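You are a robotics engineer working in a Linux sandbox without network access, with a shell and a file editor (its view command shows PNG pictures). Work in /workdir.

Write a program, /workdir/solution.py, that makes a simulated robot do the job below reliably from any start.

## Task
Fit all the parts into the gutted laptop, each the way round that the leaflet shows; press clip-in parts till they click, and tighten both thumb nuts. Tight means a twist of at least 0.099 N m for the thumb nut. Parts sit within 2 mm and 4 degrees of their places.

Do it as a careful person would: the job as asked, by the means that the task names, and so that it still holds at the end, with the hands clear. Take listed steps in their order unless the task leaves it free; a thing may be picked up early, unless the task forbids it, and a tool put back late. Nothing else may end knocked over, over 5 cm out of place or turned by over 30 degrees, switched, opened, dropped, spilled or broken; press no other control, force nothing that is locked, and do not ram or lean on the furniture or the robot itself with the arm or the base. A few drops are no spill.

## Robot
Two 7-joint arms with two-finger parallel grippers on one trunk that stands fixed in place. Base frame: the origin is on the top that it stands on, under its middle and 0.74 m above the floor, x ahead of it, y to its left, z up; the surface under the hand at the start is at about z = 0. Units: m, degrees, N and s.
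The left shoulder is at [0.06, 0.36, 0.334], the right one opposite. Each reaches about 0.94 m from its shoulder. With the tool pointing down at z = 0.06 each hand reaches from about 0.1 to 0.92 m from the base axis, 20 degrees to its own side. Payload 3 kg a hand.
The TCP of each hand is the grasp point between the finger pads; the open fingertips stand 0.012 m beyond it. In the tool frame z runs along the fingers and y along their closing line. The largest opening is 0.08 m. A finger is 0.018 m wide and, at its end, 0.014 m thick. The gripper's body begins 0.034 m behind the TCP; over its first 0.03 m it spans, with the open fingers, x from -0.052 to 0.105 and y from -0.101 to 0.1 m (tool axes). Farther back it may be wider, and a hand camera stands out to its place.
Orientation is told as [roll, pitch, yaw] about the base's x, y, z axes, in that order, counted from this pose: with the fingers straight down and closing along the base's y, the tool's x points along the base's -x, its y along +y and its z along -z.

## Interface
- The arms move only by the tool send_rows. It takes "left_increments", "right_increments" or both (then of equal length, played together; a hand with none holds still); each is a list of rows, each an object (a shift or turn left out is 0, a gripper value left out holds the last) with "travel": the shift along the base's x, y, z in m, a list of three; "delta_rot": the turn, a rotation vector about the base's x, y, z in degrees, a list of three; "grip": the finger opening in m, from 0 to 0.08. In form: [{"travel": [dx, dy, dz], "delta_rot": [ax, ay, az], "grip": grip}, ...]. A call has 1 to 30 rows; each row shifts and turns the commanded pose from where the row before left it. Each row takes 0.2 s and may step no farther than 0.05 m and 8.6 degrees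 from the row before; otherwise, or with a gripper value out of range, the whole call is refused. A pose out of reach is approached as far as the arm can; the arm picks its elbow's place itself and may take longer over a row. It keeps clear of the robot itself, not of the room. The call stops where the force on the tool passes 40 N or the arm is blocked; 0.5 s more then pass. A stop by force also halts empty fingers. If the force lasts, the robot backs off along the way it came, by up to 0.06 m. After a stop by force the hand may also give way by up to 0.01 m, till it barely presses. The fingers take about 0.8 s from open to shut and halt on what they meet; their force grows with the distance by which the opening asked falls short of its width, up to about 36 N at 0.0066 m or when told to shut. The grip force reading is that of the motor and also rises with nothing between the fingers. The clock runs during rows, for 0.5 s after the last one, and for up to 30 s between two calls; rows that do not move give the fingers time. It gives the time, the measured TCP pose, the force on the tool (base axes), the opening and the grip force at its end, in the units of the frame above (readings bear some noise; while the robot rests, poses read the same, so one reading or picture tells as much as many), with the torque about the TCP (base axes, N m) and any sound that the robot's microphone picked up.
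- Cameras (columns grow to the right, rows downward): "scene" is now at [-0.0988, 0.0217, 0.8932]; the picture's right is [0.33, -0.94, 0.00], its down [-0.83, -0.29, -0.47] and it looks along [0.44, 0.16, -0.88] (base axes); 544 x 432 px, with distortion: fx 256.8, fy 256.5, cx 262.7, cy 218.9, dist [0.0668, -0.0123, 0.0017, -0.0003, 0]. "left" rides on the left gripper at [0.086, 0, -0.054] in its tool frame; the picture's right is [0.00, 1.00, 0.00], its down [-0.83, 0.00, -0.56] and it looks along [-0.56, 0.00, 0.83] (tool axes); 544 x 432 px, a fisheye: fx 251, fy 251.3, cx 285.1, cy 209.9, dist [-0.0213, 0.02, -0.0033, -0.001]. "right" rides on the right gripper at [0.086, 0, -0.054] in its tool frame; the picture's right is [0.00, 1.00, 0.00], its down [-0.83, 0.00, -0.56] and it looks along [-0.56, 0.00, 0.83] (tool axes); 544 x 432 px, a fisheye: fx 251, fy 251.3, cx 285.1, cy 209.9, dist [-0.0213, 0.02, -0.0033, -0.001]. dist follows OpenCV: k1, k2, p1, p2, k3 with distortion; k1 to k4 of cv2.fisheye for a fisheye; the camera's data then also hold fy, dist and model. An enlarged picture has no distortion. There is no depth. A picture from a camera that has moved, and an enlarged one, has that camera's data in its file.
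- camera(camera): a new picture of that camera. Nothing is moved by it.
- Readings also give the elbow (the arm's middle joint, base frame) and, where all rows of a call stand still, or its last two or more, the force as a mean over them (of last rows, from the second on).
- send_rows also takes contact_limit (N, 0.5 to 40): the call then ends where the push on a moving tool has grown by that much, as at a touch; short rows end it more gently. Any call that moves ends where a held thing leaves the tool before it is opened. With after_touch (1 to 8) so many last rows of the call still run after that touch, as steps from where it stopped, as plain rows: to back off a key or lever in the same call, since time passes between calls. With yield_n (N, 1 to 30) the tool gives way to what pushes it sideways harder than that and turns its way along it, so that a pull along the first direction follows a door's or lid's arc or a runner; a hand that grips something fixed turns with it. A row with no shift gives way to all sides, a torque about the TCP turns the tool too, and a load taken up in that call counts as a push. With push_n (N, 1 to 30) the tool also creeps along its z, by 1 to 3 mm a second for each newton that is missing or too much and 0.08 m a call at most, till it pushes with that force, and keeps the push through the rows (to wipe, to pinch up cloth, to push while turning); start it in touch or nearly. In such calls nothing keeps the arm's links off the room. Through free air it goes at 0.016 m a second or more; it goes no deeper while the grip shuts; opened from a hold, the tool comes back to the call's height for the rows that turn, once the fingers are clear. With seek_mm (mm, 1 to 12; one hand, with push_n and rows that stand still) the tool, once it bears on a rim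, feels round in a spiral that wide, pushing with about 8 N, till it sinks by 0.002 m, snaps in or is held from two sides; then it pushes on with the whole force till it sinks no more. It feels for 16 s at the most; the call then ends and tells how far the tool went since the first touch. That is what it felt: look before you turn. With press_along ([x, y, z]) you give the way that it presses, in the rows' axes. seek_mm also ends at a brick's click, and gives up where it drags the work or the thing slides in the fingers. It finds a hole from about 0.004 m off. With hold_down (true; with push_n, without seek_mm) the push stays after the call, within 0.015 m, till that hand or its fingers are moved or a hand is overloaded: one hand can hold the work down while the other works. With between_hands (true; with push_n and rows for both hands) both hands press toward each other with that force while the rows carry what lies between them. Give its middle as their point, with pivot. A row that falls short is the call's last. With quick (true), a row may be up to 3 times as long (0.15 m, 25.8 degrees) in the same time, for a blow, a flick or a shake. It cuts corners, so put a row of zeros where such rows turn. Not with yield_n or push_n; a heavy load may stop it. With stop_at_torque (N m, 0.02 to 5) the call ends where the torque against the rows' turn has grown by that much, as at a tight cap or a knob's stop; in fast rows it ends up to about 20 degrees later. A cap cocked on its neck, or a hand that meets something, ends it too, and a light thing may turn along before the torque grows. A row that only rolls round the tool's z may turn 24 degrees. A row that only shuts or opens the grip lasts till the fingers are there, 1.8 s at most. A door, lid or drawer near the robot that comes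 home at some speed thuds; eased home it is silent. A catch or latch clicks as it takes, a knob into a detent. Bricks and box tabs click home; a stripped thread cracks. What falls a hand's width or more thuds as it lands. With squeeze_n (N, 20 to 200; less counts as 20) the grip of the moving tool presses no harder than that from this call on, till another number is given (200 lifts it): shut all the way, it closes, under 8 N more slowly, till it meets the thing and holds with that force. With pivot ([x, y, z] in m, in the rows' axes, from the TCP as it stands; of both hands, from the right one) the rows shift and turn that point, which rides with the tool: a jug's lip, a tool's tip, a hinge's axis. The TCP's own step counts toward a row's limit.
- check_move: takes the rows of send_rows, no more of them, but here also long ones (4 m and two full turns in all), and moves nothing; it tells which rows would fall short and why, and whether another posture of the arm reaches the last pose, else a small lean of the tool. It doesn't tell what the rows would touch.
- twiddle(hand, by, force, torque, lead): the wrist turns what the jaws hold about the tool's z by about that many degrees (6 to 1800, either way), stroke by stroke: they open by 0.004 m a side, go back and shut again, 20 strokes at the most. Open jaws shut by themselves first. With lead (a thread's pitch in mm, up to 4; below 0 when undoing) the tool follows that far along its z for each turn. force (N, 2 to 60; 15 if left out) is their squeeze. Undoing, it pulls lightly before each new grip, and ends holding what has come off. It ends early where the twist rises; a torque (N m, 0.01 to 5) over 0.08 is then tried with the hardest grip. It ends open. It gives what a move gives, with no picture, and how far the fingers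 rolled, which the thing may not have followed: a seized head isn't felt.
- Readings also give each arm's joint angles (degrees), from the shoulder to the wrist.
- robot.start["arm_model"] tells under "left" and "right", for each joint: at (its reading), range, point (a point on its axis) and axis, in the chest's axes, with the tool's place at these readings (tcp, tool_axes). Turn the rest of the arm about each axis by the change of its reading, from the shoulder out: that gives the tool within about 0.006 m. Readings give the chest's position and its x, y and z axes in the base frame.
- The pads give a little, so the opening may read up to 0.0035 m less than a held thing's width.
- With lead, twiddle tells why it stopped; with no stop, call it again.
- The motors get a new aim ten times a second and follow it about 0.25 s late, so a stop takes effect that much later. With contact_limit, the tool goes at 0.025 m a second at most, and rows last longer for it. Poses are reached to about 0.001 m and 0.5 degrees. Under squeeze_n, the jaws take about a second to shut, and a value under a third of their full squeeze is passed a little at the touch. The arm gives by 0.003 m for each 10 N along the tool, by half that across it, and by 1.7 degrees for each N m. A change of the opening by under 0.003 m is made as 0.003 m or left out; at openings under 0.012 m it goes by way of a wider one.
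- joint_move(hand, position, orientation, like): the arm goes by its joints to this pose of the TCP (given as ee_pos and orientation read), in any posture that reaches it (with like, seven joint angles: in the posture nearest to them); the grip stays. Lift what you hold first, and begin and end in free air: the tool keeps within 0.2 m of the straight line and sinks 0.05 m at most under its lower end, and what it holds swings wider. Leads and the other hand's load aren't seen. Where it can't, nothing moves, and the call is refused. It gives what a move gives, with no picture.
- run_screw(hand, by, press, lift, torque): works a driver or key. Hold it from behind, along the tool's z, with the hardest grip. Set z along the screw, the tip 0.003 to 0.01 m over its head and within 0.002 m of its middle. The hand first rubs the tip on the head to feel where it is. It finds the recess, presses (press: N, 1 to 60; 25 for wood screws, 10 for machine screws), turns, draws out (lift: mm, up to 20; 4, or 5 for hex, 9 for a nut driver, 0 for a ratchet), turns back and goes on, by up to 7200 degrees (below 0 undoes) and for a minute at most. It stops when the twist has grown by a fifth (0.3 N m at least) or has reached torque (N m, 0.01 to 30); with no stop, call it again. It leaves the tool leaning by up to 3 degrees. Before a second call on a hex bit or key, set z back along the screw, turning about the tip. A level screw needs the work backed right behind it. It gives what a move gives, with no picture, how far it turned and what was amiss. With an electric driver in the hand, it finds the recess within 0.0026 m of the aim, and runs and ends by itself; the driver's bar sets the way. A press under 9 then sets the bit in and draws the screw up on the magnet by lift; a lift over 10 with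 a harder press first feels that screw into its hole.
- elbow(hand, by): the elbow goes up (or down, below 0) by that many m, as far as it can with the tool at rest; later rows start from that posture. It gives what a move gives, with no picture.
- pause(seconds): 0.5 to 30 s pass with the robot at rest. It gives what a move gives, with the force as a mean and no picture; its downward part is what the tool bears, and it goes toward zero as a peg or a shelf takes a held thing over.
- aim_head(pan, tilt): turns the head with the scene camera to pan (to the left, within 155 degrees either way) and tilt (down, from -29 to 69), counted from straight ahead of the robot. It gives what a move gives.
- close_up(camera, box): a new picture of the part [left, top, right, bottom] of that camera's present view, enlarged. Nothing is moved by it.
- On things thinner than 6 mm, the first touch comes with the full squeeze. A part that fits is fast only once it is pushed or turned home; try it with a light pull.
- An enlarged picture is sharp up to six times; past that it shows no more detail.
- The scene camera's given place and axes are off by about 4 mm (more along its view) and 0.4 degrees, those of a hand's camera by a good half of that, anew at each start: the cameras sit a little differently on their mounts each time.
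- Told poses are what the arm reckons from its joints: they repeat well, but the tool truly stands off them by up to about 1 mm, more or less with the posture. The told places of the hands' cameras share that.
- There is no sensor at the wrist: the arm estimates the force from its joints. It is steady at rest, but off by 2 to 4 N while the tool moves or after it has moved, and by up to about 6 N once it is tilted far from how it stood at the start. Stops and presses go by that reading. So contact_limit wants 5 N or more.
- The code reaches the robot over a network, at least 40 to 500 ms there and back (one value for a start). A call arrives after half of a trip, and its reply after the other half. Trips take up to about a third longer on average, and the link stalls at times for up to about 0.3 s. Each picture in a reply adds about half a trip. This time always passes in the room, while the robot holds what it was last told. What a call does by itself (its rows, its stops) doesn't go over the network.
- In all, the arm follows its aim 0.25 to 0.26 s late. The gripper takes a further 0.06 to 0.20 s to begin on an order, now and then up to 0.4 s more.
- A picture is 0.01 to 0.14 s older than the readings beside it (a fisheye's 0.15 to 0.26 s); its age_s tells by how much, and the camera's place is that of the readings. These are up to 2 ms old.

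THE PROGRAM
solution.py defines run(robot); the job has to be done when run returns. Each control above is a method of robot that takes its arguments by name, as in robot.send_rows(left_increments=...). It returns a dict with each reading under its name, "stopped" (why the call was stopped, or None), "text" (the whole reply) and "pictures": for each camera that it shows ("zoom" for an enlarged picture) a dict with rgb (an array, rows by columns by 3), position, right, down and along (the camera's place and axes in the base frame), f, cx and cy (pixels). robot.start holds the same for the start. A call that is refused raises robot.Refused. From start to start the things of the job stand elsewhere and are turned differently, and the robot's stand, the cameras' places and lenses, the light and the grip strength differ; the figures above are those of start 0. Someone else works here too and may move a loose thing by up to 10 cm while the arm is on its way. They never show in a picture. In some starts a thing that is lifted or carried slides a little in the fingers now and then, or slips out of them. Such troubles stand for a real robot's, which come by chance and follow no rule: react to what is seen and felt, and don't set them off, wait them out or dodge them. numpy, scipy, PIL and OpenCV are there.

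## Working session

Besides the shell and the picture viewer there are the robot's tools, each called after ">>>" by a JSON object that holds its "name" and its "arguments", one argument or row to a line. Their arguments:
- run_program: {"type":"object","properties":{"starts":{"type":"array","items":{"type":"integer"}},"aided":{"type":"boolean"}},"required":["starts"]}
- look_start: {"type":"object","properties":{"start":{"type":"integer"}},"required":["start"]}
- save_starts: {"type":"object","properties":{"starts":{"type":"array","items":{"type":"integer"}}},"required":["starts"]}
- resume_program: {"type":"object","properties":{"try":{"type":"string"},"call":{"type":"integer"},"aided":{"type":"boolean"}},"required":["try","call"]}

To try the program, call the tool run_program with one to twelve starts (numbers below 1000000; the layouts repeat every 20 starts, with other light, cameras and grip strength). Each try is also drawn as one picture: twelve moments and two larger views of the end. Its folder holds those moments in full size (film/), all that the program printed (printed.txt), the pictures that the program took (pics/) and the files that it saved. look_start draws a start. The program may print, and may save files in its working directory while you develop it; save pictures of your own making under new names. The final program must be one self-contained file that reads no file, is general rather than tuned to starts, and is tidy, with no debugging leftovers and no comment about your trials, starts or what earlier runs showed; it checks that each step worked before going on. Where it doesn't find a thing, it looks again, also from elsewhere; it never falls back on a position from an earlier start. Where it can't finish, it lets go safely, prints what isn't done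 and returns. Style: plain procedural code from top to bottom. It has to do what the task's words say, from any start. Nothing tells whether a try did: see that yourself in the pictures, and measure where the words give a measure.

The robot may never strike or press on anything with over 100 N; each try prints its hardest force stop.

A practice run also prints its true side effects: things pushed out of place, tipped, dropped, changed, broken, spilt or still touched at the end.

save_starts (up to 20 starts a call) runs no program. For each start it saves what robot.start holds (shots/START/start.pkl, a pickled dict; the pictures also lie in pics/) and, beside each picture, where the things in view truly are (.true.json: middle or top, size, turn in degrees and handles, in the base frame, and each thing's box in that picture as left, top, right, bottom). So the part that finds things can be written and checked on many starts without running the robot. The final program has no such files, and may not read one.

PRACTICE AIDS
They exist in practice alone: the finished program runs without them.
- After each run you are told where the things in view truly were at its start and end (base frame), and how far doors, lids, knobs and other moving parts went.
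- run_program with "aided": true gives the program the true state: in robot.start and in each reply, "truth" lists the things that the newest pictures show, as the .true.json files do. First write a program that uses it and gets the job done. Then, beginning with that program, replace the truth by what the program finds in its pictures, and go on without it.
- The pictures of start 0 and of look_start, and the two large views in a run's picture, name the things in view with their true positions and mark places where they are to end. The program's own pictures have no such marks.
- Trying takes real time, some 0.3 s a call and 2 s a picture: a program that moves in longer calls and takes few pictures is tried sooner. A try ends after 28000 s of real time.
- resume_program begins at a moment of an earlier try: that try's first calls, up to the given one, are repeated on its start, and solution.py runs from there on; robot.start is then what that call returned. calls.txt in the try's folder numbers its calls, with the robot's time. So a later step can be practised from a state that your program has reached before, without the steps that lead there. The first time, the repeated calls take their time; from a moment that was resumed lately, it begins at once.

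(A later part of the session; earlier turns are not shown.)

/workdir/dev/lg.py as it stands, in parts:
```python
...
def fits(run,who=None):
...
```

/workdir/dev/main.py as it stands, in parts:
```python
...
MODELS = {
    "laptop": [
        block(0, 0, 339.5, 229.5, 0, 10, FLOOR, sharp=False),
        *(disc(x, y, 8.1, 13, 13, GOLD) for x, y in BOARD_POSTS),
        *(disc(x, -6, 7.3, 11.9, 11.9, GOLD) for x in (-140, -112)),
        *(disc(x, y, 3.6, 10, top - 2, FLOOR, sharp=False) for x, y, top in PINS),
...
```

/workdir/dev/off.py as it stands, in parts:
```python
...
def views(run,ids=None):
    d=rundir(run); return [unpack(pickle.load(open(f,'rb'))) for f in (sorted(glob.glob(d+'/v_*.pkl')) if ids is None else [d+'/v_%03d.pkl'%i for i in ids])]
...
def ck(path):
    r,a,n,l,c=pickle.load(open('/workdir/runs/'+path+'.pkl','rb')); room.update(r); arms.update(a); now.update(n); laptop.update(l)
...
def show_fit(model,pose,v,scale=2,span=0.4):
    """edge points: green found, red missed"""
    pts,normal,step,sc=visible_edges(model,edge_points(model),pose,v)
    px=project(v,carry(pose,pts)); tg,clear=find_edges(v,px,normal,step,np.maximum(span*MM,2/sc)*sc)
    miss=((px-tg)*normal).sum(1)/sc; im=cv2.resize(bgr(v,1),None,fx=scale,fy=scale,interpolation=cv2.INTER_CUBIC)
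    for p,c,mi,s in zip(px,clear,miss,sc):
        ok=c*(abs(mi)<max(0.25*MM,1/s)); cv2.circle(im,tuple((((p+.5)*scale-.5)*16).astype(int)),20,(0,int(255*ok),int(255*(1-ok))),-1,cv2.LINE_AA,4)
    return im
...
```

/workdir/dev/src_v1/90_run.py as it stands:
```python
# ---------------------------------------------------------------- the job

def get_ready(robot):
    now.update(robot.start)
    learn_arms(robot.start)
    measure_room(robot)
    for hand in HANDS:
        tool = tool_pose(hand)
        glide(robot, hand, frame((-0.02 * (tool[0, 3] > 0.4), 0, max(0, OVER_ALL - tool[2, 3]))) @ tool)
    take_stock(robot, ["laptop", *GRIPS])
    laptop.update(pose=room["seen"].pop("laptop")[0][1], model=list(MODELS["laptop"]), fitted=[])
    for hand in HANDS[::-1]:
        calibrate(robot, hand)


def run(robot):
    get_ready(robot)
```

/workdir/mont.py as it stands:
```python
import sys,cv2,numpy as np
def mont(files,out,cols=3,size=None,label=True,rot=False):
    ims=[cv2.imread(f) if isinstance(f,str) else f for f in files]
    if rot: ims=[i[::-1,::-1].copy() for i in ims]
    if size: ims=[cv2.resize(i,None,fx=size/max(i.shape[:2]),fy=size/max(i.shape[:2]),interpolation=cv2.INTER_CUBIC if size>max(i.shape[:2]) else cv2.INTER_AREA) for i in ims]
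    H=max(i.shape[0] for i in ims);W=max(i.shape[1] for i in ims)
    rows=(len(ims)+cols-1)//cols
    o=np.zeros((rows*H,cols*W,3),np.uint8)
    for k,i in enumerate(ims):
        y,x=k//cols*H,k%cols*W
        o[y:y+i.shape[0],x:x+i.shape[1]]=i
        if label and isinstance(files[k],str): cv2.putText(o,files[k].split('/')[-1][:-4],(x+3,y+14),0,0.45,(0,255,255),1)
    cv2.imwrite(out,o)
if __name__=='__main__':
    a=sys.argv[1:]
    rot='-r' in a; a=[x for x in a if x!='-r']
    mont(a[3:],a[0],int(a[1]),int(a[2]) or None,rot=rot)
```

```bash
cd /workdir && cat src/70_handling.py src/90_run.py; cat dev/wrap.py; cat build.sh
```

```text
# ---------------------------------------------------------------- choosing how to take a part

def grips(kind):
    """Each way to hold a part while it is fitted: the tool's pose on the part, the width, how early to let go."""
    leans = (0, 15, -15) if kind in CARDS else (0, 15, -15, 28)
    for (rank, (x, y, line, width, tip, early)), flip, lean in itertools.product(enumerate(GRIPS[kind]), (0, 180), leans):
        tool = flat(x * MM, y * MM, tip * MM, flip + 90 * (line == "x")) @ tips_at(4 * MM * np.sign(lean), 0, 0, 0, lean)
        yield {"cost": 2 * min(rank, 1) + rank / 2 + abs(lean) / 5, "tool": tool, "width": width * MM, "early": early * MM,
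               "opening": width * MM + (0.008 if kind == "main board" else 0.012), "exact": True}


def rough_grips(kind):
    """Ways to hold a part just to move it: leaning, by its very end, or with one finger sweeping it to the other."""
    for x, y, wide, deep, tip in HANDLES[kind]:
        small, thin = max(wide, deep) < 21 and len(HANDLES[kind]) == 1, kind in CARDS
        for yaw, lean, (along, aside) in itertools.product(
                range(0, 360, 15), (0, 15, -15) if thin else (0, 15, -15, 28, -24, -33, 38, 46),
                ((0, 0), (0.5, 0), (-0.5, 0), (1, 0), (-1, 0), (0, 0.5), (0, -0.5), (0, 1), (0, -1))):
            length, width = np.abs(turn(z=yaw)[:2, :2]) @ (wide, deep) * MM
            askew = 0 if kind in ROUND else 45 - abs(yaw % 90 - 45)
            reach = length / 2 - (0.012 if length > 0.06 else 2 * MM if lean or thin else -2 * MM)
            if kind in ROUND:
                width, reach = wide * MM, 3 * MM
            if width < 0.069 and not (thin and aside) and askew <= (45 * small if not along else 0) + 15 * (length < 0.06):
                slack = abs(aside) * (0.068 - width)
                tool = flat(x * MM, y * MM, tip * MM, yaw) @ tips_at(
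                    along * reach + 4 * MM * np.sign(lean), np.sign(aside) * slack / 2, 0, 0, lean)
                yield {"cost": abs(lean) / 10 + 3 * along ** 2 + 4 * abs(aside) + askew / 10, "tool": tool,
                       "width": width, "opening": width + 0.012 + slack, "exact": False}


def variants(kind, pose):
    return [pose @ flat(0, 0, 0, spin) for spin in range(0, 360, ALIKE_AFTER.get(kind, 360))]


def finger_prints(tool, opening):
    """Points under the open fingertips."""
    return carry(tool, [(x, side * (opening / 2 + y), TIP) for x in (-0.008, 0, 0.008) for y in (0.002, 0.008, 0.014)
                        for side in (1, -1)])


def effort(hand, pose, hover, opening):
    """How awkward it is to come down to a pose; infinite where the hand cannot."""
    gap = hand_gap(pose, opening)
    joints = next(postures(hand, hover, then=pose, spare=0), None) if gap > 0 else None
    if joints is None:
        return np.inf
    return abs(joints[4]) / 50 + max(0, 50 - joints[3]) / 10 + max(0, joints[3] - 160) / 8 + abs(joints[6] + 45) / 300 \
        + max(0, 8 - gap / MM)


def cost_to_take(hand, kind, part, hold, view):
    """The cost of a grip where the part lies: the arm's effort, things under the fingers, earlier failures."""
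    tool = part @ hold["tool"]
    prints, cost = finger_prints(tool, hold["opening"]), effort(hand, tool, backed(tool, CRUISE), hold["opening"])
    if view and np.isfinite(cost) and kind not in ("main board", "port board") and part[2, 3] < 5 * MM:
        bare = sample(likeness(view, TABLE), project(view, prints * (1, 1, 0)) / 2, outside=0.5)
        cost += 20 * (1 - np.minimum(1, 2 * bare).mean())
    misses = [difference(inv(tool) @ failed) for failed in room["failed"]]
    return cost + 4 * sum(norm(miss[:3]) < 6 * MM and norm(miss[3:]) < 0.2 for miss in misses)


def seatings(kind, seat):
    """The grips with which each hand can set the part in its seat: (cost, hand, grip)."""
    found = []
    for hand, hold in itertools.product(HANDS, grips(kind)):
        tool = laptop["pose"] @ seat @ hold["tool"]
        found.append((hold["cost"] + effort(hand, tool, at_height(tool, CRUISE), hold["opening"]) + 0.5 * arms[hand]["parked"], hand, hold))
    return sorted((f for f in found if np.isfinite(f[0])), key=lambda f: f[0])


def has_way(hand, tool):
    return any(route(hand, REST, joints, arms[other(hand)]["resting"])
               for joints in postures(hand, backed(tool, CRUISE), then=tool))


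def best_plan(kind, parts, options, view=None, limit=np.inf):
    """The cheapest of the options (cost, hand, grip) on any of the part's like poses: (cost, hand, part, grip)."""
    best = limit, None, None, None
    for (cost, hand, hold), part in itertools.product(options, parts):
        if cost < best[0] - 0.3:
            cost += cost_to_take(hand, kind, part, hold, view)
            if cost < best[0] - 0.3 and has_way(hand, part @ hold["tool"]):
                best = cost, hand, part, hold
    return best


def clear_place(robot, hand, kind, hold, options):
    """A pose on the bare table where this hand can lay the part, and from which it can then be fitted."""
    centre = corners(MODELS[kind]).mean(0) * (1, 1, 0)
    size = norm((corners(MODELS[kind]) - centre)[:, :2], axis=1).max() + 0.025
    middle = np.mean([arms[h]["points"][0, 1] for h in (hand, options[0][1])])
    areas = [np.array([0.38, y, 0]) for y in np.arange(room["right"] + 0.2, room["left"] - 0.15, 0.2)]
    for area in sorted(areas, key=lambda a: abs(a[1] - middle)):
        if within("laptop", laptop["pose"], area):
            continue
        view = look_over(robot, area, OVER_ALL, 0.3)
        grid = np.dstack(np.meshgrid(*[np.arange(-0.25, 0.25, 0.004)] * 2, 0)) + area
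        bare = sample(np.uint8((likeness(view, TABLE) > 0.3) & (view["hidden"][::2, ::2] == 0)), project(view, grid) / 2)
        away = 0.004 * cv2.distanceTransform(np.pad(cv2.medianBlur(bare, 3), 1), cv2.DIST_L2, 3)[1:-1, 1:-1]
        spots = grid[::7, ::7][away[::7, ::7] > size]
        spots = sorted(spots[room_gap(spots + (0, 0, 0.03)) > size + 0.05], key=lambda s: norm(s - area))
        for spot, yaw in itertools.product(spots[:40], range(0, 360, 45)):
            place = flat(spot[0], spot[1], arms[hand]["level"], yaw) @ frame(-centre)
            if cost_to_take(hand, kind, place, hold, None) < 2.5 \
                    and best_plan(kind, [place], options, None, options[0][0] + 3)[1]:
                return place
    raise Trouble(f"there is no room to lay the {kind} down")


# ---------------------------------------------------------------- taking and setting down a part

def view_of(robot, hand, kind, pose):
    return picture_of(robot, hand, carry(pose, corners(MODELS[kind]).mean(0)), 1.15 * radius(MODELS[kind]) + 0.012)


def pick(robot, hand, kind, part, hold):
    """Look at the part from above and from the grip's own side, close on it, and lift it."""
    def aim(height):
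        tool = part @ hold["tool"]
        sunk = arms[hand]["level"] + 0.2 * MM - finger_prints(tool, hold["opening"])[:, 2].min()
        return backed(tool, tool[2, 3] + max(sunk, 0) + height)

    hover = backed(aim(0), CRUISE + 0.01)
    go(robot, hand, [at_height(hover @ frame((-ahead, 0, 0)), hover[2, 3]) for ahead in (0.06, 0.03, 0, -0.03)])
    grip(robot, hand, hold["opening"] + 0.02)
    view = view_of(robot, hand, kind, part)
    part, spread, share = settle(kind, part, view)
    if share < 0.35 or not search(kind, view, part, 2 * MM, 2):
        raise Trouble(f"the {kind} is not where it was")
    room["failed"].append(aim(0))
    go(robot, hand, [backed(aim(0), CRUISE)], aim(0))
    glide(robot, hand, aim(0.026), pace=0.015)
    lower(robot, hand, aim(0.016), 10 * MM)
    part, spread, share = fit(MODELS[kind], part, spread + DRIFT, view_of(robot, hand, kind, part), 1.5 * MM)
    if share < 0.3 and hold["exact"]:
        raise Trouble(f"the {kind} is not where it was")
    grip(robot, hand, hold["opening"])
    if lower(robot, hand, aim(0), 4 * MM) > (0.8 * MM if hold["exact"] else 3 * MM):
        raise Trouble(f"the fingers met something on their way to the {kind}")
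    grip(robot, hand, hold["width"] + 1.5 * MM)
    grip(robot, hand, hold["width"] - 2 * MM)
    gap = grip(robot, hand, 0)
    if gap < 5 * MM or hold["exact"] and not -4.5 * MM < gap - hold["width"] < 1.5 * MM:
        grip(robot, hand, hold["opening"])
        raise Trouble(f"the fingers did not close on the {kind}")
    in_hand = inv(tool_pose(hand)) @ part
    rim = carry(in_hand, corners(MODELS[kind]))
    rim = rim[np.argmax(rim @ np.array(list(itertools.product((-1, 1), repeat=3))).T, axis=0)]
    arms[hand]["load"] = dict(hold, kind=kind, taken=in_hand, pose=in_hand, home=tool_pose(hand), gap=gap,
                              balls=np.c_[rim, np.full(8, 4 * MM)])
    room["seen"][kind].pop(0)
    glide(robot, hand, backed(tool_pose(hand), tool_pose(hand)[2, 3] + 0.012), pace=0.004)
    rise(robot, hand)
    check_load(robot, hand)
    room["failed"].pop()


def play(in_hand, *sigmas):
    """The covariance of a held part's pose, from millimetres and degrees along the tool's axes at the fingertips."""
    back, arm = in_hand[:3, :3].T, np.cross(np.eye(3), in_hand[:3, 3] - (0, 0, TIP))
    change = np.block([[back, -back @ arm], [0 * back, back]]) * np.multiply(sigmas, [MM] * 3 + [DEGREE] * 3)
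    return change @ change.T


def holding(hand):
    load = arms[hand]["load"]
    return load is not None and now[hand + "_finger_gap"] > max(2 * MM, load["gap"] - (4 * MM if load["exact"] else 1))


def check_load(robot, hand):
    """See how the part sits in the fingers: as it was taken, shifted by their closing, or slid."""
    load, tool = arms[hand]["load"], tool_pose(hand)
    if not holding(hand):
        raise Trouble(f"the {load['kind']} has slipped out")
    if not load["exact"]:
        return
    view, tried = view_of(robot, hand, load["kind"], tool @ load["taken"]), []
    for sigmas, reach, handicap in (((0.15, 0.3, 0.15, 0.5, 0.3, 0.4), 0.7, 0), ((0.2, 0.8, 0.4, 3, 0.5, 1.5), 2, 0.07),
                                    ((3, 0.8, 3, 3, 8, 1.5), 4, 0.3)):
        pose, _, share = fit(MODELS[load["kind"]], tool @ load["taken"], play(load["taken"], *sigmas), view, reach * MM)
        tried.append((share - handicap, handicap, inv(tool) @ pose))
    share, changed, load["pose"] = max(tried, key=lambda t: t[0])
    if share < 0.25 or tilt(load["tool"] @ load["pose"]) > 7:
        raise Trouble(f"the {load['kind']} has slid too far in the fingers")
    if changed:
        load["taken"] = load["pose"]


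def check_laptop(robot, hand, point, spread, covered=()):
    """Measure the laptop's pose from where the hand is; give the covariance."""
    camera, load = carry(tool_pose(hand), CAMERA[:3, 3]), arms[hand]["load"]
    view = picture_of(robot, hand, point + 0.3 * (camera - point) * (1, 1, 0), 0.12)
    for shape in MODELS[load["kind"]][:3] if load else []:
        hide(view, carry(tool_pose(hand) @ load["pose"], corners([shape])), 5)
    reach = 2 * np.sqrt(spread[0, 0]) + 0.6 * MM
    pose, unsure, share = fit(laptop["model"] + list(covered), laptop["pose"], spread, view, reach)
    laptop["lost"] = share < 0.35
    if laptop["lost"]:
        raise Trouble("the laptop is not where it was")
    laptop["pose"] = pose
    return unsure


def set_in(robot, hand, seat, resting):
    """Carry the held part over its seat, line it up by sight, and lower it till it rests; give how high it stays."""
    load = arms[hand]["load"]

    def aim(height):
        tool = laptop["pose"] @ seat @ inv(load["pose"])
        askew = np.degrees(np.arcsin(tool[2, 1])) * (load["kind"] in CARDS)
        return raised(tool @ frame((0, 0, TIP), turn(x=askew)) @ frame((0, 0, -TIP)), height)

    def line_up(unsure):
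        check_load(robot, hand)
        return check_laptop(robot, hand, (laptop["pose"] @ seat)[:3, 3], unsure) + DRIFT

    go(robot, hand, [at_height(aim(0), CRUISE)], aim(0))
    unsure = line_up(doubt(1.5, 0.6, 0.15, 0.3))
    glide(robot, hand, aim(0.03), pace=0.01)
    lower(robot, hand, aim(0.022), 4 * MM)
    unsure = line_up(unsure)
    lower(robot, hand, aim(0.011), 4 * MM)
    for x, y in np.array([(0, 0), (0, 0), (0.8, 0), (-0.8, 0), (0, 0.8), (0, -0.8)]) * MM:
        unsure = line_up(unsure)
        lower(robot, hand, frame((x, y, 0)) @ aim(max(4 * MM, resting + 1.5 * MM)), 1.5 * MM)
        left = lower(robot, hand, aim(load["early"]), 1.5 * MM, steer=False) + load["early"]
        if left < resting:
            return left
        glide(robot, hand, raised(tool_pose(hand), 0.013 - left), pace=0.004)
    raise Trouble(f"the {load['kind']} does not go into its place")


def let_go(robot, hand, room_to_open):
    grip(robot, hand, max(0.015, arms[hand]["load"]["width"] + 2 * room_to_open))
    arms[hand]["load"] = None
    glide(robot, hand, raised(tool_pose(hand), 0.018), pace=0.006)


def lay_down(robot, hand, tool):
    """Lower the held part till it stands, with the tool at this pose, and leave it there."""
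    load = arms[hand]["load"]
    go(robot, hand, [backed(tool, CRUISE)], tool)
    glide(robot, hand, backed(tool, tool[2, 3] + 0.016), pace=0.01)
    lower(robot, hand, tool)
    room["seen"][load["kind"]].insert(0, (1, tool_pose(hand) @ load["pose"]))
    let_go(robot, hand, 4 * MM)


def press(robot, hand, kind, place, tool, since):
    """Press the part with the shut fingertips, held as the tool was; give how far over its place it stays."""
    lean = np.degrees(np.arcsin(tool[2, 0]))
    down = tips_at(*carry(laptop["pose"] @ place, np.array(PRESS[kind]) * MM), heading(tool), lean * (abs(lean) > 8))
    go(robot, hand, [at_height(down, CRUISE)])
    grip(robot, hand, 0)
    glide(robot, hand, raised(down, 0.016), pace=0.015)
    lower(robot, hand, raised(down, 6 * MM), 5 * MM)
    rest = force(hand)
    lower(robot, hand, raised(down, -2 * MM), steer=False)
    gap = push(robot, hand, rest, 32 if kind in CLIP_IN else 12, since) - down[2, 3]
    glide(robot, hand, raised(down, 0.03), pace=0.01)
    return gap


def screw_down(robot, hand, left):
    """Run the held nut down its stud, of which so much is left, and tighten it; tell whether the twist was reached."""
    send(robot, hand, [{"delta_rot": [0, 0, -10]}] * 9)
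    arms[hand]["load"], to_go = None, 360 * (left / PITCH + 2)
    while to_go > 0 and not now["stopped"]:
        now.update(robot.twiddle(hand=hand, by=float(np.clip(to_go, 120, 720)), lead=PITCH / MM, torque=TIGHT))
        to_go -= max(now["fingers rolled"], 120)
    reached = "torque" in str(now["stopped"])
    now.update(robot.twiddle(hand=hand, by=120, lead=PITCH / MM, torque=1.25 * TIGHT))
    glide(robot, hand, raised(tool_pose(hand), 0.018), pace=0.006)
    return reached


def inspect(robot, hand, kind, seat, over):
    """Where the part lies in the laptop, seen from above, if that is in its seat and about so far over it."""
    point, expected = (laptop["pose"] @ seat)[:3, 3], raised(seat, over)
    overlook(robot, hand, point, 0.1, heading(tool_pose(hand)) - bearing_of(hand, point))
    grip(robot, hand, 0.06)
    check_laptop(robot, hand, point, doubt(1.2, 0.6, 0.15, 0.3), moved(MODELS[kind], expected, False))
    view = view_of(robot, hand, kind, laptop["pose"] @ expected)
    pose, _, share = fit(MODELS[kind], laptop["pose"] @ expected, doubt(1.5, 0.7, 1.5, 2), view, 2 * MM)
    place = inv(laptop["pose"]) @ pose
    if share < 0.45 or apart(place, seat) > 1.7 * MM or abs(heading(place)) > 3.5 or tilt(place) > 6:
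        raise Trouble(f"the {kind} does not lie right in its place")
    return levelled(place, seat[2, 3])


# ---------------------------------------------------------------- the job

TRIES = 3


def get_ready(robot):
    now.update(robot.start)
    learn_arms(robot.start)
    measure_room(robot)
    for hand in HANDS:
        tool = tool_pose(hand)
        glide(robot, hand, frame((-0.02 * (tool[0, 3] > 0.4), 0, max(0, OVER_ALL - tool[2, 3]))) @ tool)
    take_stock(robot, ["laptop", *GRIPS])
    laptop.update(pose=room["seen"].pop("laptop")[0][1], model=list(MODELS["laptop"]), fitted=[], lost=False)
    for hand in HANDS[::-1]:
        calibrate(robot, hand)


def take(robot, kind, seat):
    """Find the part and pick it up in a grip that suits its seat, moving it out of a corner first if need be."""
    options = seatings(kind, seat)
    if not options:
        raise Trouble(f"no hand reaches the place of the {kind}")
    for bother in (6, 10, 20):
        part, view = locate(robot, kind)
        cost, hand, pose, hold = best_plan(kind, variants(kind, part), options, view)
        if cost > options[0][0] + bother:
            rough = [(h["cost"] + 0.5 * arms[side]["parked"], side, h) for h in rough_grips(kind) for side in HANDS]
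            fetch = best_plan(kind, [part], sorted(rough, key=lambda r: r[0]), view, cost - options[0][0] - bother)
            hand, pose, hold = fetch[1:] if fetch[1] else (hand, pose, hold)
        if not hand:
            raise Trouble(f"no hand reaches the {kind}")
        place = None if hold["exact"] else clear_place(robot, hand, kind, hold, options)
        pick(robot, hand, kind, pose, hold)
        if hold["exact"]:
            return hand
        lay_down(robot, hand, place @ hold["tool"])
    raise Trouble(f"the {kind} cannot be brought within a good grip")


def fit_part(robot, kind, seat):
    """Take a part, set it in, see that it lies right, and press or screw it home."""
    hand, since = take(robot, kind, seat), len(sounds)
    if kind == "thumb nut":
        left = set_in(robot, hand, raised(seat, 3 * MM), 4 * MM) + 3 * MM
    else:
        left = set_in(robot, hand, seat, arms[hand]["load"]["early"] + (4.5 * MM if kind in CLIP_IN else 1.5 * MM))
    tool = tool_pose(hand)
    room["seen"][kind].insert(0, (1, laptop["pose"] @ seat))
    if kind != "thumb nut":
        let_go(robot, hand, 1.2 * MM if kind in HEMMED_IN else 3 * MM)
    elif not screw_down(robot, hand, left):
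        raise Trouble("the thumb nut does not get tight")
    place = inspect(robot, hand, kind, seat, min(left, 2 * MM) * (kind in CLIP_IN))
    if kind in PRESS:
        gap = press(robot, hand, kind, place, tool, since)
        if kind in CLIP_IN and not snapped(since):
            gap = press(robot, hand, kind, seat, tool, since)
        if not snapped(since) and (kind in CLIP_IN or gap > 1.5 * MM):
            raise Trouble(f"the {kind} does not go home")
    room["seen"][kind].pop(0)
    laptop["model"] += moved(MODELS[kind], place)
    laptop["fitted"].append((kind, place))


def recover(robot):
    """Put back what is still held, note where a part that slipped out has fallen, and lift the hands."""
    for hand in HANDS:
        load = arms[hand]["load"]
        if holding(hand):
            lay_down(robot, hand, load["home"])
        elif load:
            room["seen"][load["kind"]].insert(0, (1, levelled(tool_pose(hand) @ load["pose"], 0)))
            arms[hand]["load"] = None
        rise(robot, hand)
    if laptop["lost"]:
        find_laptop(robot)


def do_step(robot, kind, seat):
    room["failed"] = []
    for attempt in range(TRIES):
        try:
            if attempt:
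                recover(robot)
            fit_part(robot, kind, seat)
            return True
        except Trouble as trouble:
            print(f"Trouble: {trouble}.")
    return False


def run(robot):
    get_ready(robot)
    for kind, *foot in STEPS:
        if not do_step(robot, kind, frame(np.array(foot) * MM)):
            break
    for hand in HANDS:
        park(robot, hand)
import sys,time,pickle,traceback
sys.path.insert(0,'/workdir/dev')
import numpy as np, cv2
import main as m
np.set_printoptions(suppress=True,linewidth=200)
LOG=open('log.txt','w',buffering=1); T0=time.time(); N=dict(pic=0,call=0)
def log(*a): print('%4d %5.0f'%(N['call'],time.time()-T0),*a,file=LOG)
def ps(p):
    e=m.Rotation.from_matrix(p[:3,:3]).as_euler('xyz',degrees=True); return '(%.2f %.2f %.2f | %.2f %.2f %.2f)'%(*(p[:3,3]*1e3),*e)
class Proxy:
    def __init__(s,r): s._r=r; s.start=r.start; s.Refused=r.Refused
    def __getattr__(s,name):
        f=getattr(s._r,name)
        def call(**k):
            N['call']+=1
            try: r=f(**k)
            except s.Refused as e: log(name,'REFUSED',e); N['call']-=1; raise
            if name in('camera','close_up','aim_head','check_move'): return r
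            h=k.get('hand') or ('left' if 'left_increments' in k else 'right')
            opt={a:b for a,b in k.items() if 'increments' not in a and a not in('hand','position','orientation','like')}
            dq=np.abs(np.array(k['like'])-r[h+'_joint angles']).max().round() if 'like' in k else ''
            extra=[l for l in r['text'].split('\n') if not l.startswith(('left_','right_','time_s','chest','head pan','stopped in')) and 'joints allow' not in l]
            rows=k.get(h+'_increments')
            if rows: dq=np.round(np.sum([x.get('travel',[0,0,0]) for x in rows],0)*1e3,1).tolist(),np.round(np.sum([x.get('delta_rot',[0,0,0]) for x in rows],0),1).tolist()
            log(name[:4],h[0],opt or '',dq,'t',r['time_s'],'(%.1f %.1f %.1f)'%tuple(np.array(r[h+'_ee_pos'])*1e3),r[h+'_orientation'],'F',r[h+'_contact_force'],'gap',r[h+'_finger_gap'],'gf',r[h+'_gripper_force'],'STOP %s'%r['stopped'] if r['stopped'] else '',' / '.join(extra)[:400])
            return r
        return call
def pack(v):
    d={k:x for k,x in v.items() if k not in('rgb','hidden','maps')}
    d['jpg']=cv2.imencode('.jpg',np.clip(v['rgb'][...,::-1]*0.85,0,255).astype(np.uint8),[1,96,cv2.IMWRITE_JPEG_SAMPLING_FACTOR,cv2.IMWRITE_JPEG_SAMPLING_FACTOR_444])[1]; d['hid']=cv2.imencode('.png',v['hidden'])[1]; return d
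_pic=m.picture_of
def pic(robot,hand,point,reach):
    v=_pic(robot,hand,point,reach); v['n']=N['pic']; N['pic']+=1; v['hand']=hand; v['tool']=m.tool_pose(hand)
    pickle.dump(pack(v),open('v_%03d.pkl'%v['n'],'wb')); log('picture',v['n'],hand,np.round(point,3),reach); return v
m.picture_of=pic
def save(tag):
    room={k:v for k,v in m.room.items() if k!='views'}
    pickle.dump((room,m.arms,{k:v for k,v in m.now.items() if k!='pictures'},m.laptop,N['call']),open('ck_%s.pkl'%tag,'wb')); log('CHECKPOINT',tag,'call',N['call'])
def load(path,robot):
    r,a,n,l,c=pickle.load(open(path,'rb')); m.room.update(r); m.arms.update(a); m.now.update(n); m.now.update(robot.start); m.laptop.update(l); m.laptop.setdefault('lost',False); [x.setdefault('shade',0.55) for x in m.laptop['model']]; [m.arms[h].update(resting=m.balls(h,m.REST),parked=m.arms[h]['parked'] and abs(m.posture(h)-m.REST).max()<20) for h in m.HANDS]; N['call']=c; m.room['views']=[]
def trace(name,show):
    f=getattr(m,name)
    def g(*a,**k):
        t=time.time()
        try: r=f(*a,**k)
        except m.Trouble as e: log('<'+name,'TROUBLE',e); raise
        log('<'+name,'%.1fs'%(time.time()-t),show(a,r)); return r
    setattr(m,name,g)
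def sd(c): 
    s=np.sqrt(np.diag(c)); return '±(%.2f %.2f %.2f | %.2f %.2f %.2f)'%(*(s[:3]*1e3),*np.degrees(s[3:]))
_fit=m.fit
def fit(model,guess,spread,view,reach):
    r=_fit(model,guess,spread,view,reach)
    if sys._getframe(1).f_code.co_name not in('sightings','calibrate'):
        log('   fit',sys._getframe(1).f_code.co_name,'v',view.get('n'),ps(r[0]),'d',ps(m.inv(guess)@r[0]),sd(r[1]),'share %.2f'%r[2])
    return r
m.fit=fit
trace('locate',lambda a,r:(a[1],ps(r[0])))
trace('calibrate',lambda a,r:(a[1],ps(m.arms[a[1]]['mount']),ps(m.laptop['pose'])))
trace('best_plan',lambda a,r:(round(r[0],1),r[1],round(m.heading(r[2])),ps(r[3]['tool']),r[3]['exact']) if r[1] else None)
trace('clear_place',lambda a,r:ps(r))
trace('pick',lambda a,r:ps(m.arms[a[1]]['load']['pose']@a[4]['tool']))
trace('set_in',lambda a,r:round(r*1e3,1))
trace('press',lambda a,r:round(r*1e3,1))
trace('screw_down',lambda a,r:r)
trace('find_leaflet',lambda a,r:(r,ps(m.room['leaflet'])))
trace('inspect',lambda a,r:ps(m.inv(a[3])@r))
trace('fit_part',lambda a,r:a[1])
trace('recover',lambda a,r:'')
_pick=m.pick
def pick(*a):
    _pick(*a); save('picked%d'%len(m.laptop['fitted']))
m.pick=pick
def steps(robot,a=None,b=19,go_on=True):
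    a=len(m.laptop['fitted']) if a is None else a
    for n,(kind,*foot) in list(enumerate(m.STEPS))[a:b]:
        log('STEP',n,kind)
        ok=m.do_step(robot,kind,m.frame(np.array(foot)*m.MM))
        if not ok:
            log('FAILED',n,kind); print('FAILED',n,kind)
            if not go_on: break
            try: m.recover(robot)
            except m.Trouble as e: print(e)
            m.laptop['fitted'].append(('none',np.eye(4)))
        save('done%d'%n)
    for h in m.HANDS: m.park(robot,h)
def whole(robot,b=19):
    robot=Proxy(robot); m.get_ready(robot); save('ready'); steps(robot,0,b)
cat /workdir/src/[0-9]*.py > /workdir/dev/main.py
```

```bash
cd /workdir && printf '%s\n' "import sys; sys.path.insert(0,'/workdir/dev')" "from wrap import *" "def run(robot): whole(robot)" > solution.py && cat dev/off.py dev/lg.py dev/ed.py dev/study.py st.sh sm.sh; ls runs | tail -12
```

```text
import sys,glob,pickle,json,time; sys.path[:0]=['/workdir/dev','/workdir']
import main as m
from main import *
from mont import mont
np.set_printoptions(suppress=True,linewidth=200)
def unpack(d):
    d=dict(d); d['rgb']=cv2.imdecode(d.pop('jpg'),1)[...,::-1].astype(np.float32)/0.85; d['hidden']=cv2.imdecode(d.pop('hid'),0); return d
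def rundir(run): return sorted(glob.glob(f'/workdir/runs/{run}'))[-1]
def views(run,ids=None):
    d=rundir(run); return [unpack(pickle.load(open(f,'rb'))) for f in (sorted(glob.glob(d+'/v_*.pkl')) if ids is None else [d+'/v_%03d.pkl'%i for i in ids])]
def bgr(v,mask=False):
    im=np.clip(v['rgb'][...,::-1],0,255).astype(np.uint8).copy()
    if mask: im[v['hidden']>0,2]=np.minimum(im[v['hidden']>0,2].astype(int)+50,255)
    return im
def ps(p):
    e=Rotation.from_matrix(p[:3,:3]).as_euler('xyz',degrees=True); return '(%.2f %.2f %.2f | %.2f %.2f %.2f)'%(*(p[:3,3]*1e3),*e)
NAMES={'gutted laptop':'laptop','laptop speaker':'speaker','slim hard disk':'hard disk','flat battery pack':'battery'}
def truth(k):
    out=[]
    for f in glob.glob(f'/workdir/shots/{k}/pics/*.true.json'):
        for t in json.load(open(f))['things']:
            n=NAMES.get(t['name'],t['name']); p=flat(*t['centre'][:2],t['foot_top_z'][0],t['yaw'])
            if n=='heat sink': p=p@flat(.0505,-.008,0)
            if not any(a==n and apart(b,p)<0.003 for a,b in out): out.append((n,p))
    return out
def setup(run,ids=None):
    r,a,n=pickle.load(open(rundir(run)+'/state.pkl','rb')); room.clear(); room.update(r); arms.update(a); now.update(n)
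    room['views']=V=views(run,ids)
    for v in V: v['maps']={}
    return V
def overlay(model,pose,v,col=(255,0,255),im=None):
    pts=visible_edges(model,edge_points(model),pose,v)[0]; im=bgr(v,1) if im is None else im
    for p in project(v,carry(pose,pts)): cv2.circle(im,tuple((p*16).astype(int)),8,col,-1,cv2.LINE_AA,4)
    return im
CARDS=('processor','solid state stick','wifi card','ram module','coin cell')
COUNT={'ram module':2,'speaker':2,'hinge cover':2,'thumb nut':2}
def ck(path):
    r,a,n,l,c=pickle.load(open('/workdir/runs/'+path+'.pkl','rb')); room.update(r); arms.update(a); now.update(n); laptop.update(l)
def seat_of(n): return flat(*np.array(STEPS[n][1:])*MM)
def show_fit(model,pose,v,scale=2,span=0.4):
    """edge points: green found, red missed"""
    pts,normal,step,sc=visible_edges(model,edge_points(model),pose,v)
    px=project(v,carry(pose,pts)); tg,clear=find_edges(v,px,normal,step,np.maximum(span*MM,2/sc)*sc)
    miss=((px-tg)*normal).sum(1)/sc; im=cv2.resize(bgr(v,1),None,fx=scale,fy=scale,interpolation=cv2.INTER_CUBIC)
    for p,c,mi,s in zip(px,clear,miss,sc):
        ok=c*(abs(mi)<max(0.25*MM,1/s)); cv2.circle(im,tuple((((p+.5)*scale-.5)*16).astype(int)),20,(0,int(255*ok),int(255*(1-ok))),-1,cv2.LINE_AA,4)
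    return im
def P(x,y,z,a,b,c): return frame(np.array([x,y,z])*MM,turn(a,b,c))
PAL=[(0,0,255),(0,128,255),(0,200,200),(0,200,0),(200,200,0),(255,0,0),(255,0,255),(128,0,128),(0,0,0),(90,90,90),(0,80,140),(140,80,0),(80,140,0),(150,150,255),(255,150,150)]
def scatter(x,y,c=None,xl=None,yl=None,size=(480,400)):
    im=np.full((size[1],size[0],3),255,np.uint8); xl=xl or (min(x),max(x)); yl=yl or (min(y),max(y))
    X=lambda v:int(35+(v-xl[0])/(xl[1]-xl[0])*(size[0]-45)); Y=lambda v:int(size[1]-20-(v-yl[0])/(yl[1]-yl[0])*(size[1]-30))
    for v in np.linspace(*xl,7): cv2.line(im,(X(v),0),(X(v),size[1]-20),(220,)*3); cv2.putText(im,'%.3g'%v,(X(v)-12,size[1]-5),0,.4,(0,0,0))
    for v in np.linspace(*yl,7): cv2.line(im,(35,Y(v)),(size[0],Y(v)),(220,)*3); cv2.putText(im,'%.3g'%v,(0,Y(v)+4),0,.4,(0,0,0))
    for i,(a,b) in enumerate(zip(x,y)): cv2.circle(im,(X(a),Y(b)),2,PAL[int(c[i])%15] if c is not None else (0,0,0),-1)
    return im
import re
def fits(run,who=None):
    out=[]; step=None
    for l in open(rundir(run)+'/log.txt'):
        w=l.split()
        if len(w)>3 and w[2]=='STEP': step=int(w[3])
        mm=re.match(r' *(\d+) +\d+ +fit (\w+) v (\d+) \(([^)]*)\) d \(([^)]*)\).*share ([\d.]+)',l)
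        if mm and (who is None or mm[2]==who):
            p=P(*map(float,mm[4].replace('|','').split())); d=P(*map(float,mm[5].replace('|','').split()))
            out.append(dict(step=step,who=mm[2],v=int(mm[3]),pose=p,guess=p@inv(d),share=float(mm[6])))
    return out
def sub(path, old, new, count=1):
    path='/workdir/src/'+path; s=open(path).read(); assert s.count(old)>=1, (path, old); open(path,'w').write(s.replace(old,new,count))
def between(path, start, end, new):
    path='/workdir/src/'+path; s=open(path).read(); a=s.index(start); b=s.index(end,a) if end else len(s); open(path,'w').write(s[:a]+new+s[b:])
A,P,F,L,H,R,M,B='30_arms.py','40_pictures.py','50_finding.py','60_locating.py','70_handling.py','90_run.py','20_models.py','10_base.py'
from off import *
def layout(k):
    r,a,n=pickle.load(open(rundir(f'01[678]_start{k}')+'/state.pkl','rb')); room.clear(); room.update(r); now.update(n)
    for h in HANDS: arms[h]=dict(a[h],load=None,parked=False,level=0,gain=np.ones(3,np.float32)); arms[h]['resting']=balls(h,m.REST); now[h+'_joint angles']=m.REST
    leaf,seen=pickle.load(open(f'/workdir/dev/seen{k}.pkl','rb')); room['leaflet']=leaf; room['failed']=[]
    laptop['pose']=levelled(seen['laptop'][0][1],0)
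    return seen
def parts_of(k,seen):
    out={}; T=truth(k)
    for kind in GRIPS:
        ps_=[p for n,p in T if n==kind]
        for sc,p in seen[kind]:
            if len(ps_)<COUNT.get(kind,1) and sc>0.3 and all(apart(p,q)>0.02 for q in ps_): ps_.append(levelled(p,TRAY if kind in CARDS else 0))
        out[kind]=ps_
    return out
if __name__=='__main__':
  if len(sys.argv)>1: m.REST=np.array(eval(sys.argv[1]),float)
  for k in range(20):
    seen=layout(k); L=laptop['pose']; s=''
    if k==0: print(ps(chain('left',m.REST)[2]), np.round(balls('left',m.REST)[5:,:3].min(0),2),np.round(balls('left',m.REST)[5:,:3].max(0),2))
    for n,(kind,*_) in enumerate(STEPS):
        S=seatings(kind,seat_of(n)); out=''
        for h in HANDS:
            c=min([c for c,hh,g in S if hh==h]+[np.inf])
            out+=h[0].upper() if c<2 else h[0] if np.isfinite(c) else '-'
        s+=' '+out
    print('%2d'%k,'(%.2f %.2f %3.0f)'%(L[0,3],L[1,3],heading(L)),'walls %.2f %.2f %.2f'%(room['right'],room['left'],room['back']),s)
# st.sh run_start step [pattern]: the log of one step
d=/workdir/runs/$1; awk -v s="$2" '$3=="STEP"{on=($4==s)} on' $d/log.txt | grep -E "${3:- <|heard|STOP|REFUSED|STEP|FAILED|picture}" | sed 's/np.float64//g; s/-0\.0\b/0/g; s/\b0\.0\b/0/g; s/(\[0, 0, 0\], \[0, 0, 0\])//; s/, \[0, 0, 0\])/)/; s/ t [0-9.]* / /; s/  */ /g; s/^ *\([0-9]*\) [0-9]* /\1 /; s/ [0-9.]*s / /' | sed "s/stops so far.*//" | cut -c1-${W:-200}
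# summary of a run: traces, sounds, stops
sh /workdir/lg.sh '/ <\|heard\|STOP\|REFUSED\|STEP\|FAILED/p' | grep -v "${X:-<zzz}" | sed 's/ [0-9.]*s / /; s/send [lr] .*heard/heard/'
041_start0
042_start0
043_start1
043_start2
043_start3
043_start4
043_start5
043_start6
044_start6
045_start6
046_start6
047_start6
```

```bash
cd /workdir/dev && cat > t_c1.py <<'E'
from off import *
from lg import fits
ims=[]
for run,who,vid,kind in (('043_start2','inspect',50,'processor'),('043_start4','inspect',51,'processor'),('043_start6','check_load',188,'hinge cover'),('043_start6','check_load',191,'hinge cover'),('043_start6','check_load',203,'hinge cover'),('043_start4','check_load',220,'hinge cover')):
    ck(run+'/ck_ready')
    v=views(run,[vid])[0]; v['maps']={}
    f=[x for x in fits(run,who) if x['v']==vid]
    print(run,vid,[round(x['share'],2) for x in f])
    im=show_fit(MODELS[kind],f[0]['pose'],v,1)
    ims.append(cv2.resize(im,(520,520)))
cv2.imwrite('/workdir/o.png',np.vstack([np.hstack(ims[:3]),np.hstack(ims[3:])]))
E
python t_c1.py; for s in 1 2 3 4 6; do echo s$s; grep -h TROUBLE ../runs/043_start$s/log.txt | grep -v "<fit_part" | cut -c1-120; done
```

```text
s1
 610   462 <pick TROUBLE the cooling fan is not where it was
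 617   467 <pick TROUBLE the left arm was stopped: stopped (left hand): the force on the tool passed its limit at 52 N (
 620   469 <locate TROUBLE no hand can look there
s2
 227   241 <inspect TROUBLE the processor does not lie right in its place
 247   251 <pick TROUBLE the fingers met something on their way to the processor
 271   265 <pick TROUBLE the fingers met something on their way to the processor
 967   823 <pick TROUBLE the fingers met something on their way to the thumb nut
 995   860 <pick TROUBLE the fingers met something on their way to the thumb nut
1026   895 <pick TROUBLE the fingers met something on their way to the thumb nut
s3
1071   983 <pick TROUBLE the fingers did not close on the hinge cover
1101  1000 <pick TROUBLE the fingers did not close on the hinge cover
1116  1010 <pick TROUBLE the hinge cover is not where it was
1284  1106 <pick TROUBLE the battery is not where it was
1344  1140 <press TROUBLE the right hand has no clear way to its aim
1354  1146 <locate TROUBLE no hand can look there
1422  1184 <set_in TROUBLE the left hand has no clear way to its aim
1463  1206 <set_in TROUBLE the left hand has no clear way to its aim
1504  1229 <set_in TROUBLE the left hand has no clear way to its aim
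1577  1276 <inspect TROUBLE the speaker does not lie right in its place
1598  1286 <pick TROUBLE the fingers met something on their way to the speaker
1615  1298 <pick TROUBLE the fingers met something on their way to the speaker
s4
 236   245 <inspect TROUBLE the processor does not lie right in its place
 256   256 <pick TROUBLE the fingers met something on their way to the processor
 381   417 <locate TROUBLE the processor is nowhere to be seen
1082  1030 <pick TROUBLE the hinge cover has slid too far in the fingers
s6
 345   309 <pick TROUBLE the wifi card has slid too far in the fingers
 964   801 <pick TROUBLE the fingers met something on their way to the thumb nut
 979   814 <pick TROUBLE the right hand has no clear way to its aim
 993   827 <pick TROUBLE the right hand has no clear way to its aim
1158   932 <set_in TROUBLE the hinge cover has slid too far in the fingers
1393  1064 <set_in TROUBLE the right arm was stopped: stopped (right hand): the held thing left the tool; the commanded 
1483  1191 <locate TROUBLE the hard disk is nowhere to be seen
1563  1308 <locate TROUBLE the hard disk is nowhere to be seen
1664  1362 <set_in TROUBLE the right hand has no clear way to its aim
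1709  1381 <set_in TROUBLE the right hand has no clear way to its aim
1758  1402 <set_in TROUBLE the right hand has no clear way to its aim
1866  1476 <set_in TROUBLE the speaker does not go into its place
1967  1547 <set_in TROUBLE the speaker does not go into its place
2070  1616 <set_in TROUBLE the speaker does not go into its placeTraceback (most recent call last):
  File "/workdir/dev/t_c1.py", line 7, in <module>
    f=[x for x in fits(run,who) if x['v']==vid]
                  ~~~~^^^^^^^^^
  File "/workdir/dev/lg.py", line 4, in fits
    for l in open(rundir(run)+'/log.txt'):
                  ^^^^^^
NameError: name 'rundir' is not defined
```

```bash
cd /workdir/dev && sed -i '1s/.*/import re\nfrom off import */' lg.py && python t_c1.py
```

```text
043_start2 50 [0.41]
043_start4 51 [0.36]
043_start6 188 [0.28, 0.28, 0.28]
043_start6 191 [0.61, 0.61, 0.61]
043_start6 203 [0.05, 0.05, 0.2]
043_start4 220 [0.0, 0.29, 0.29]
```

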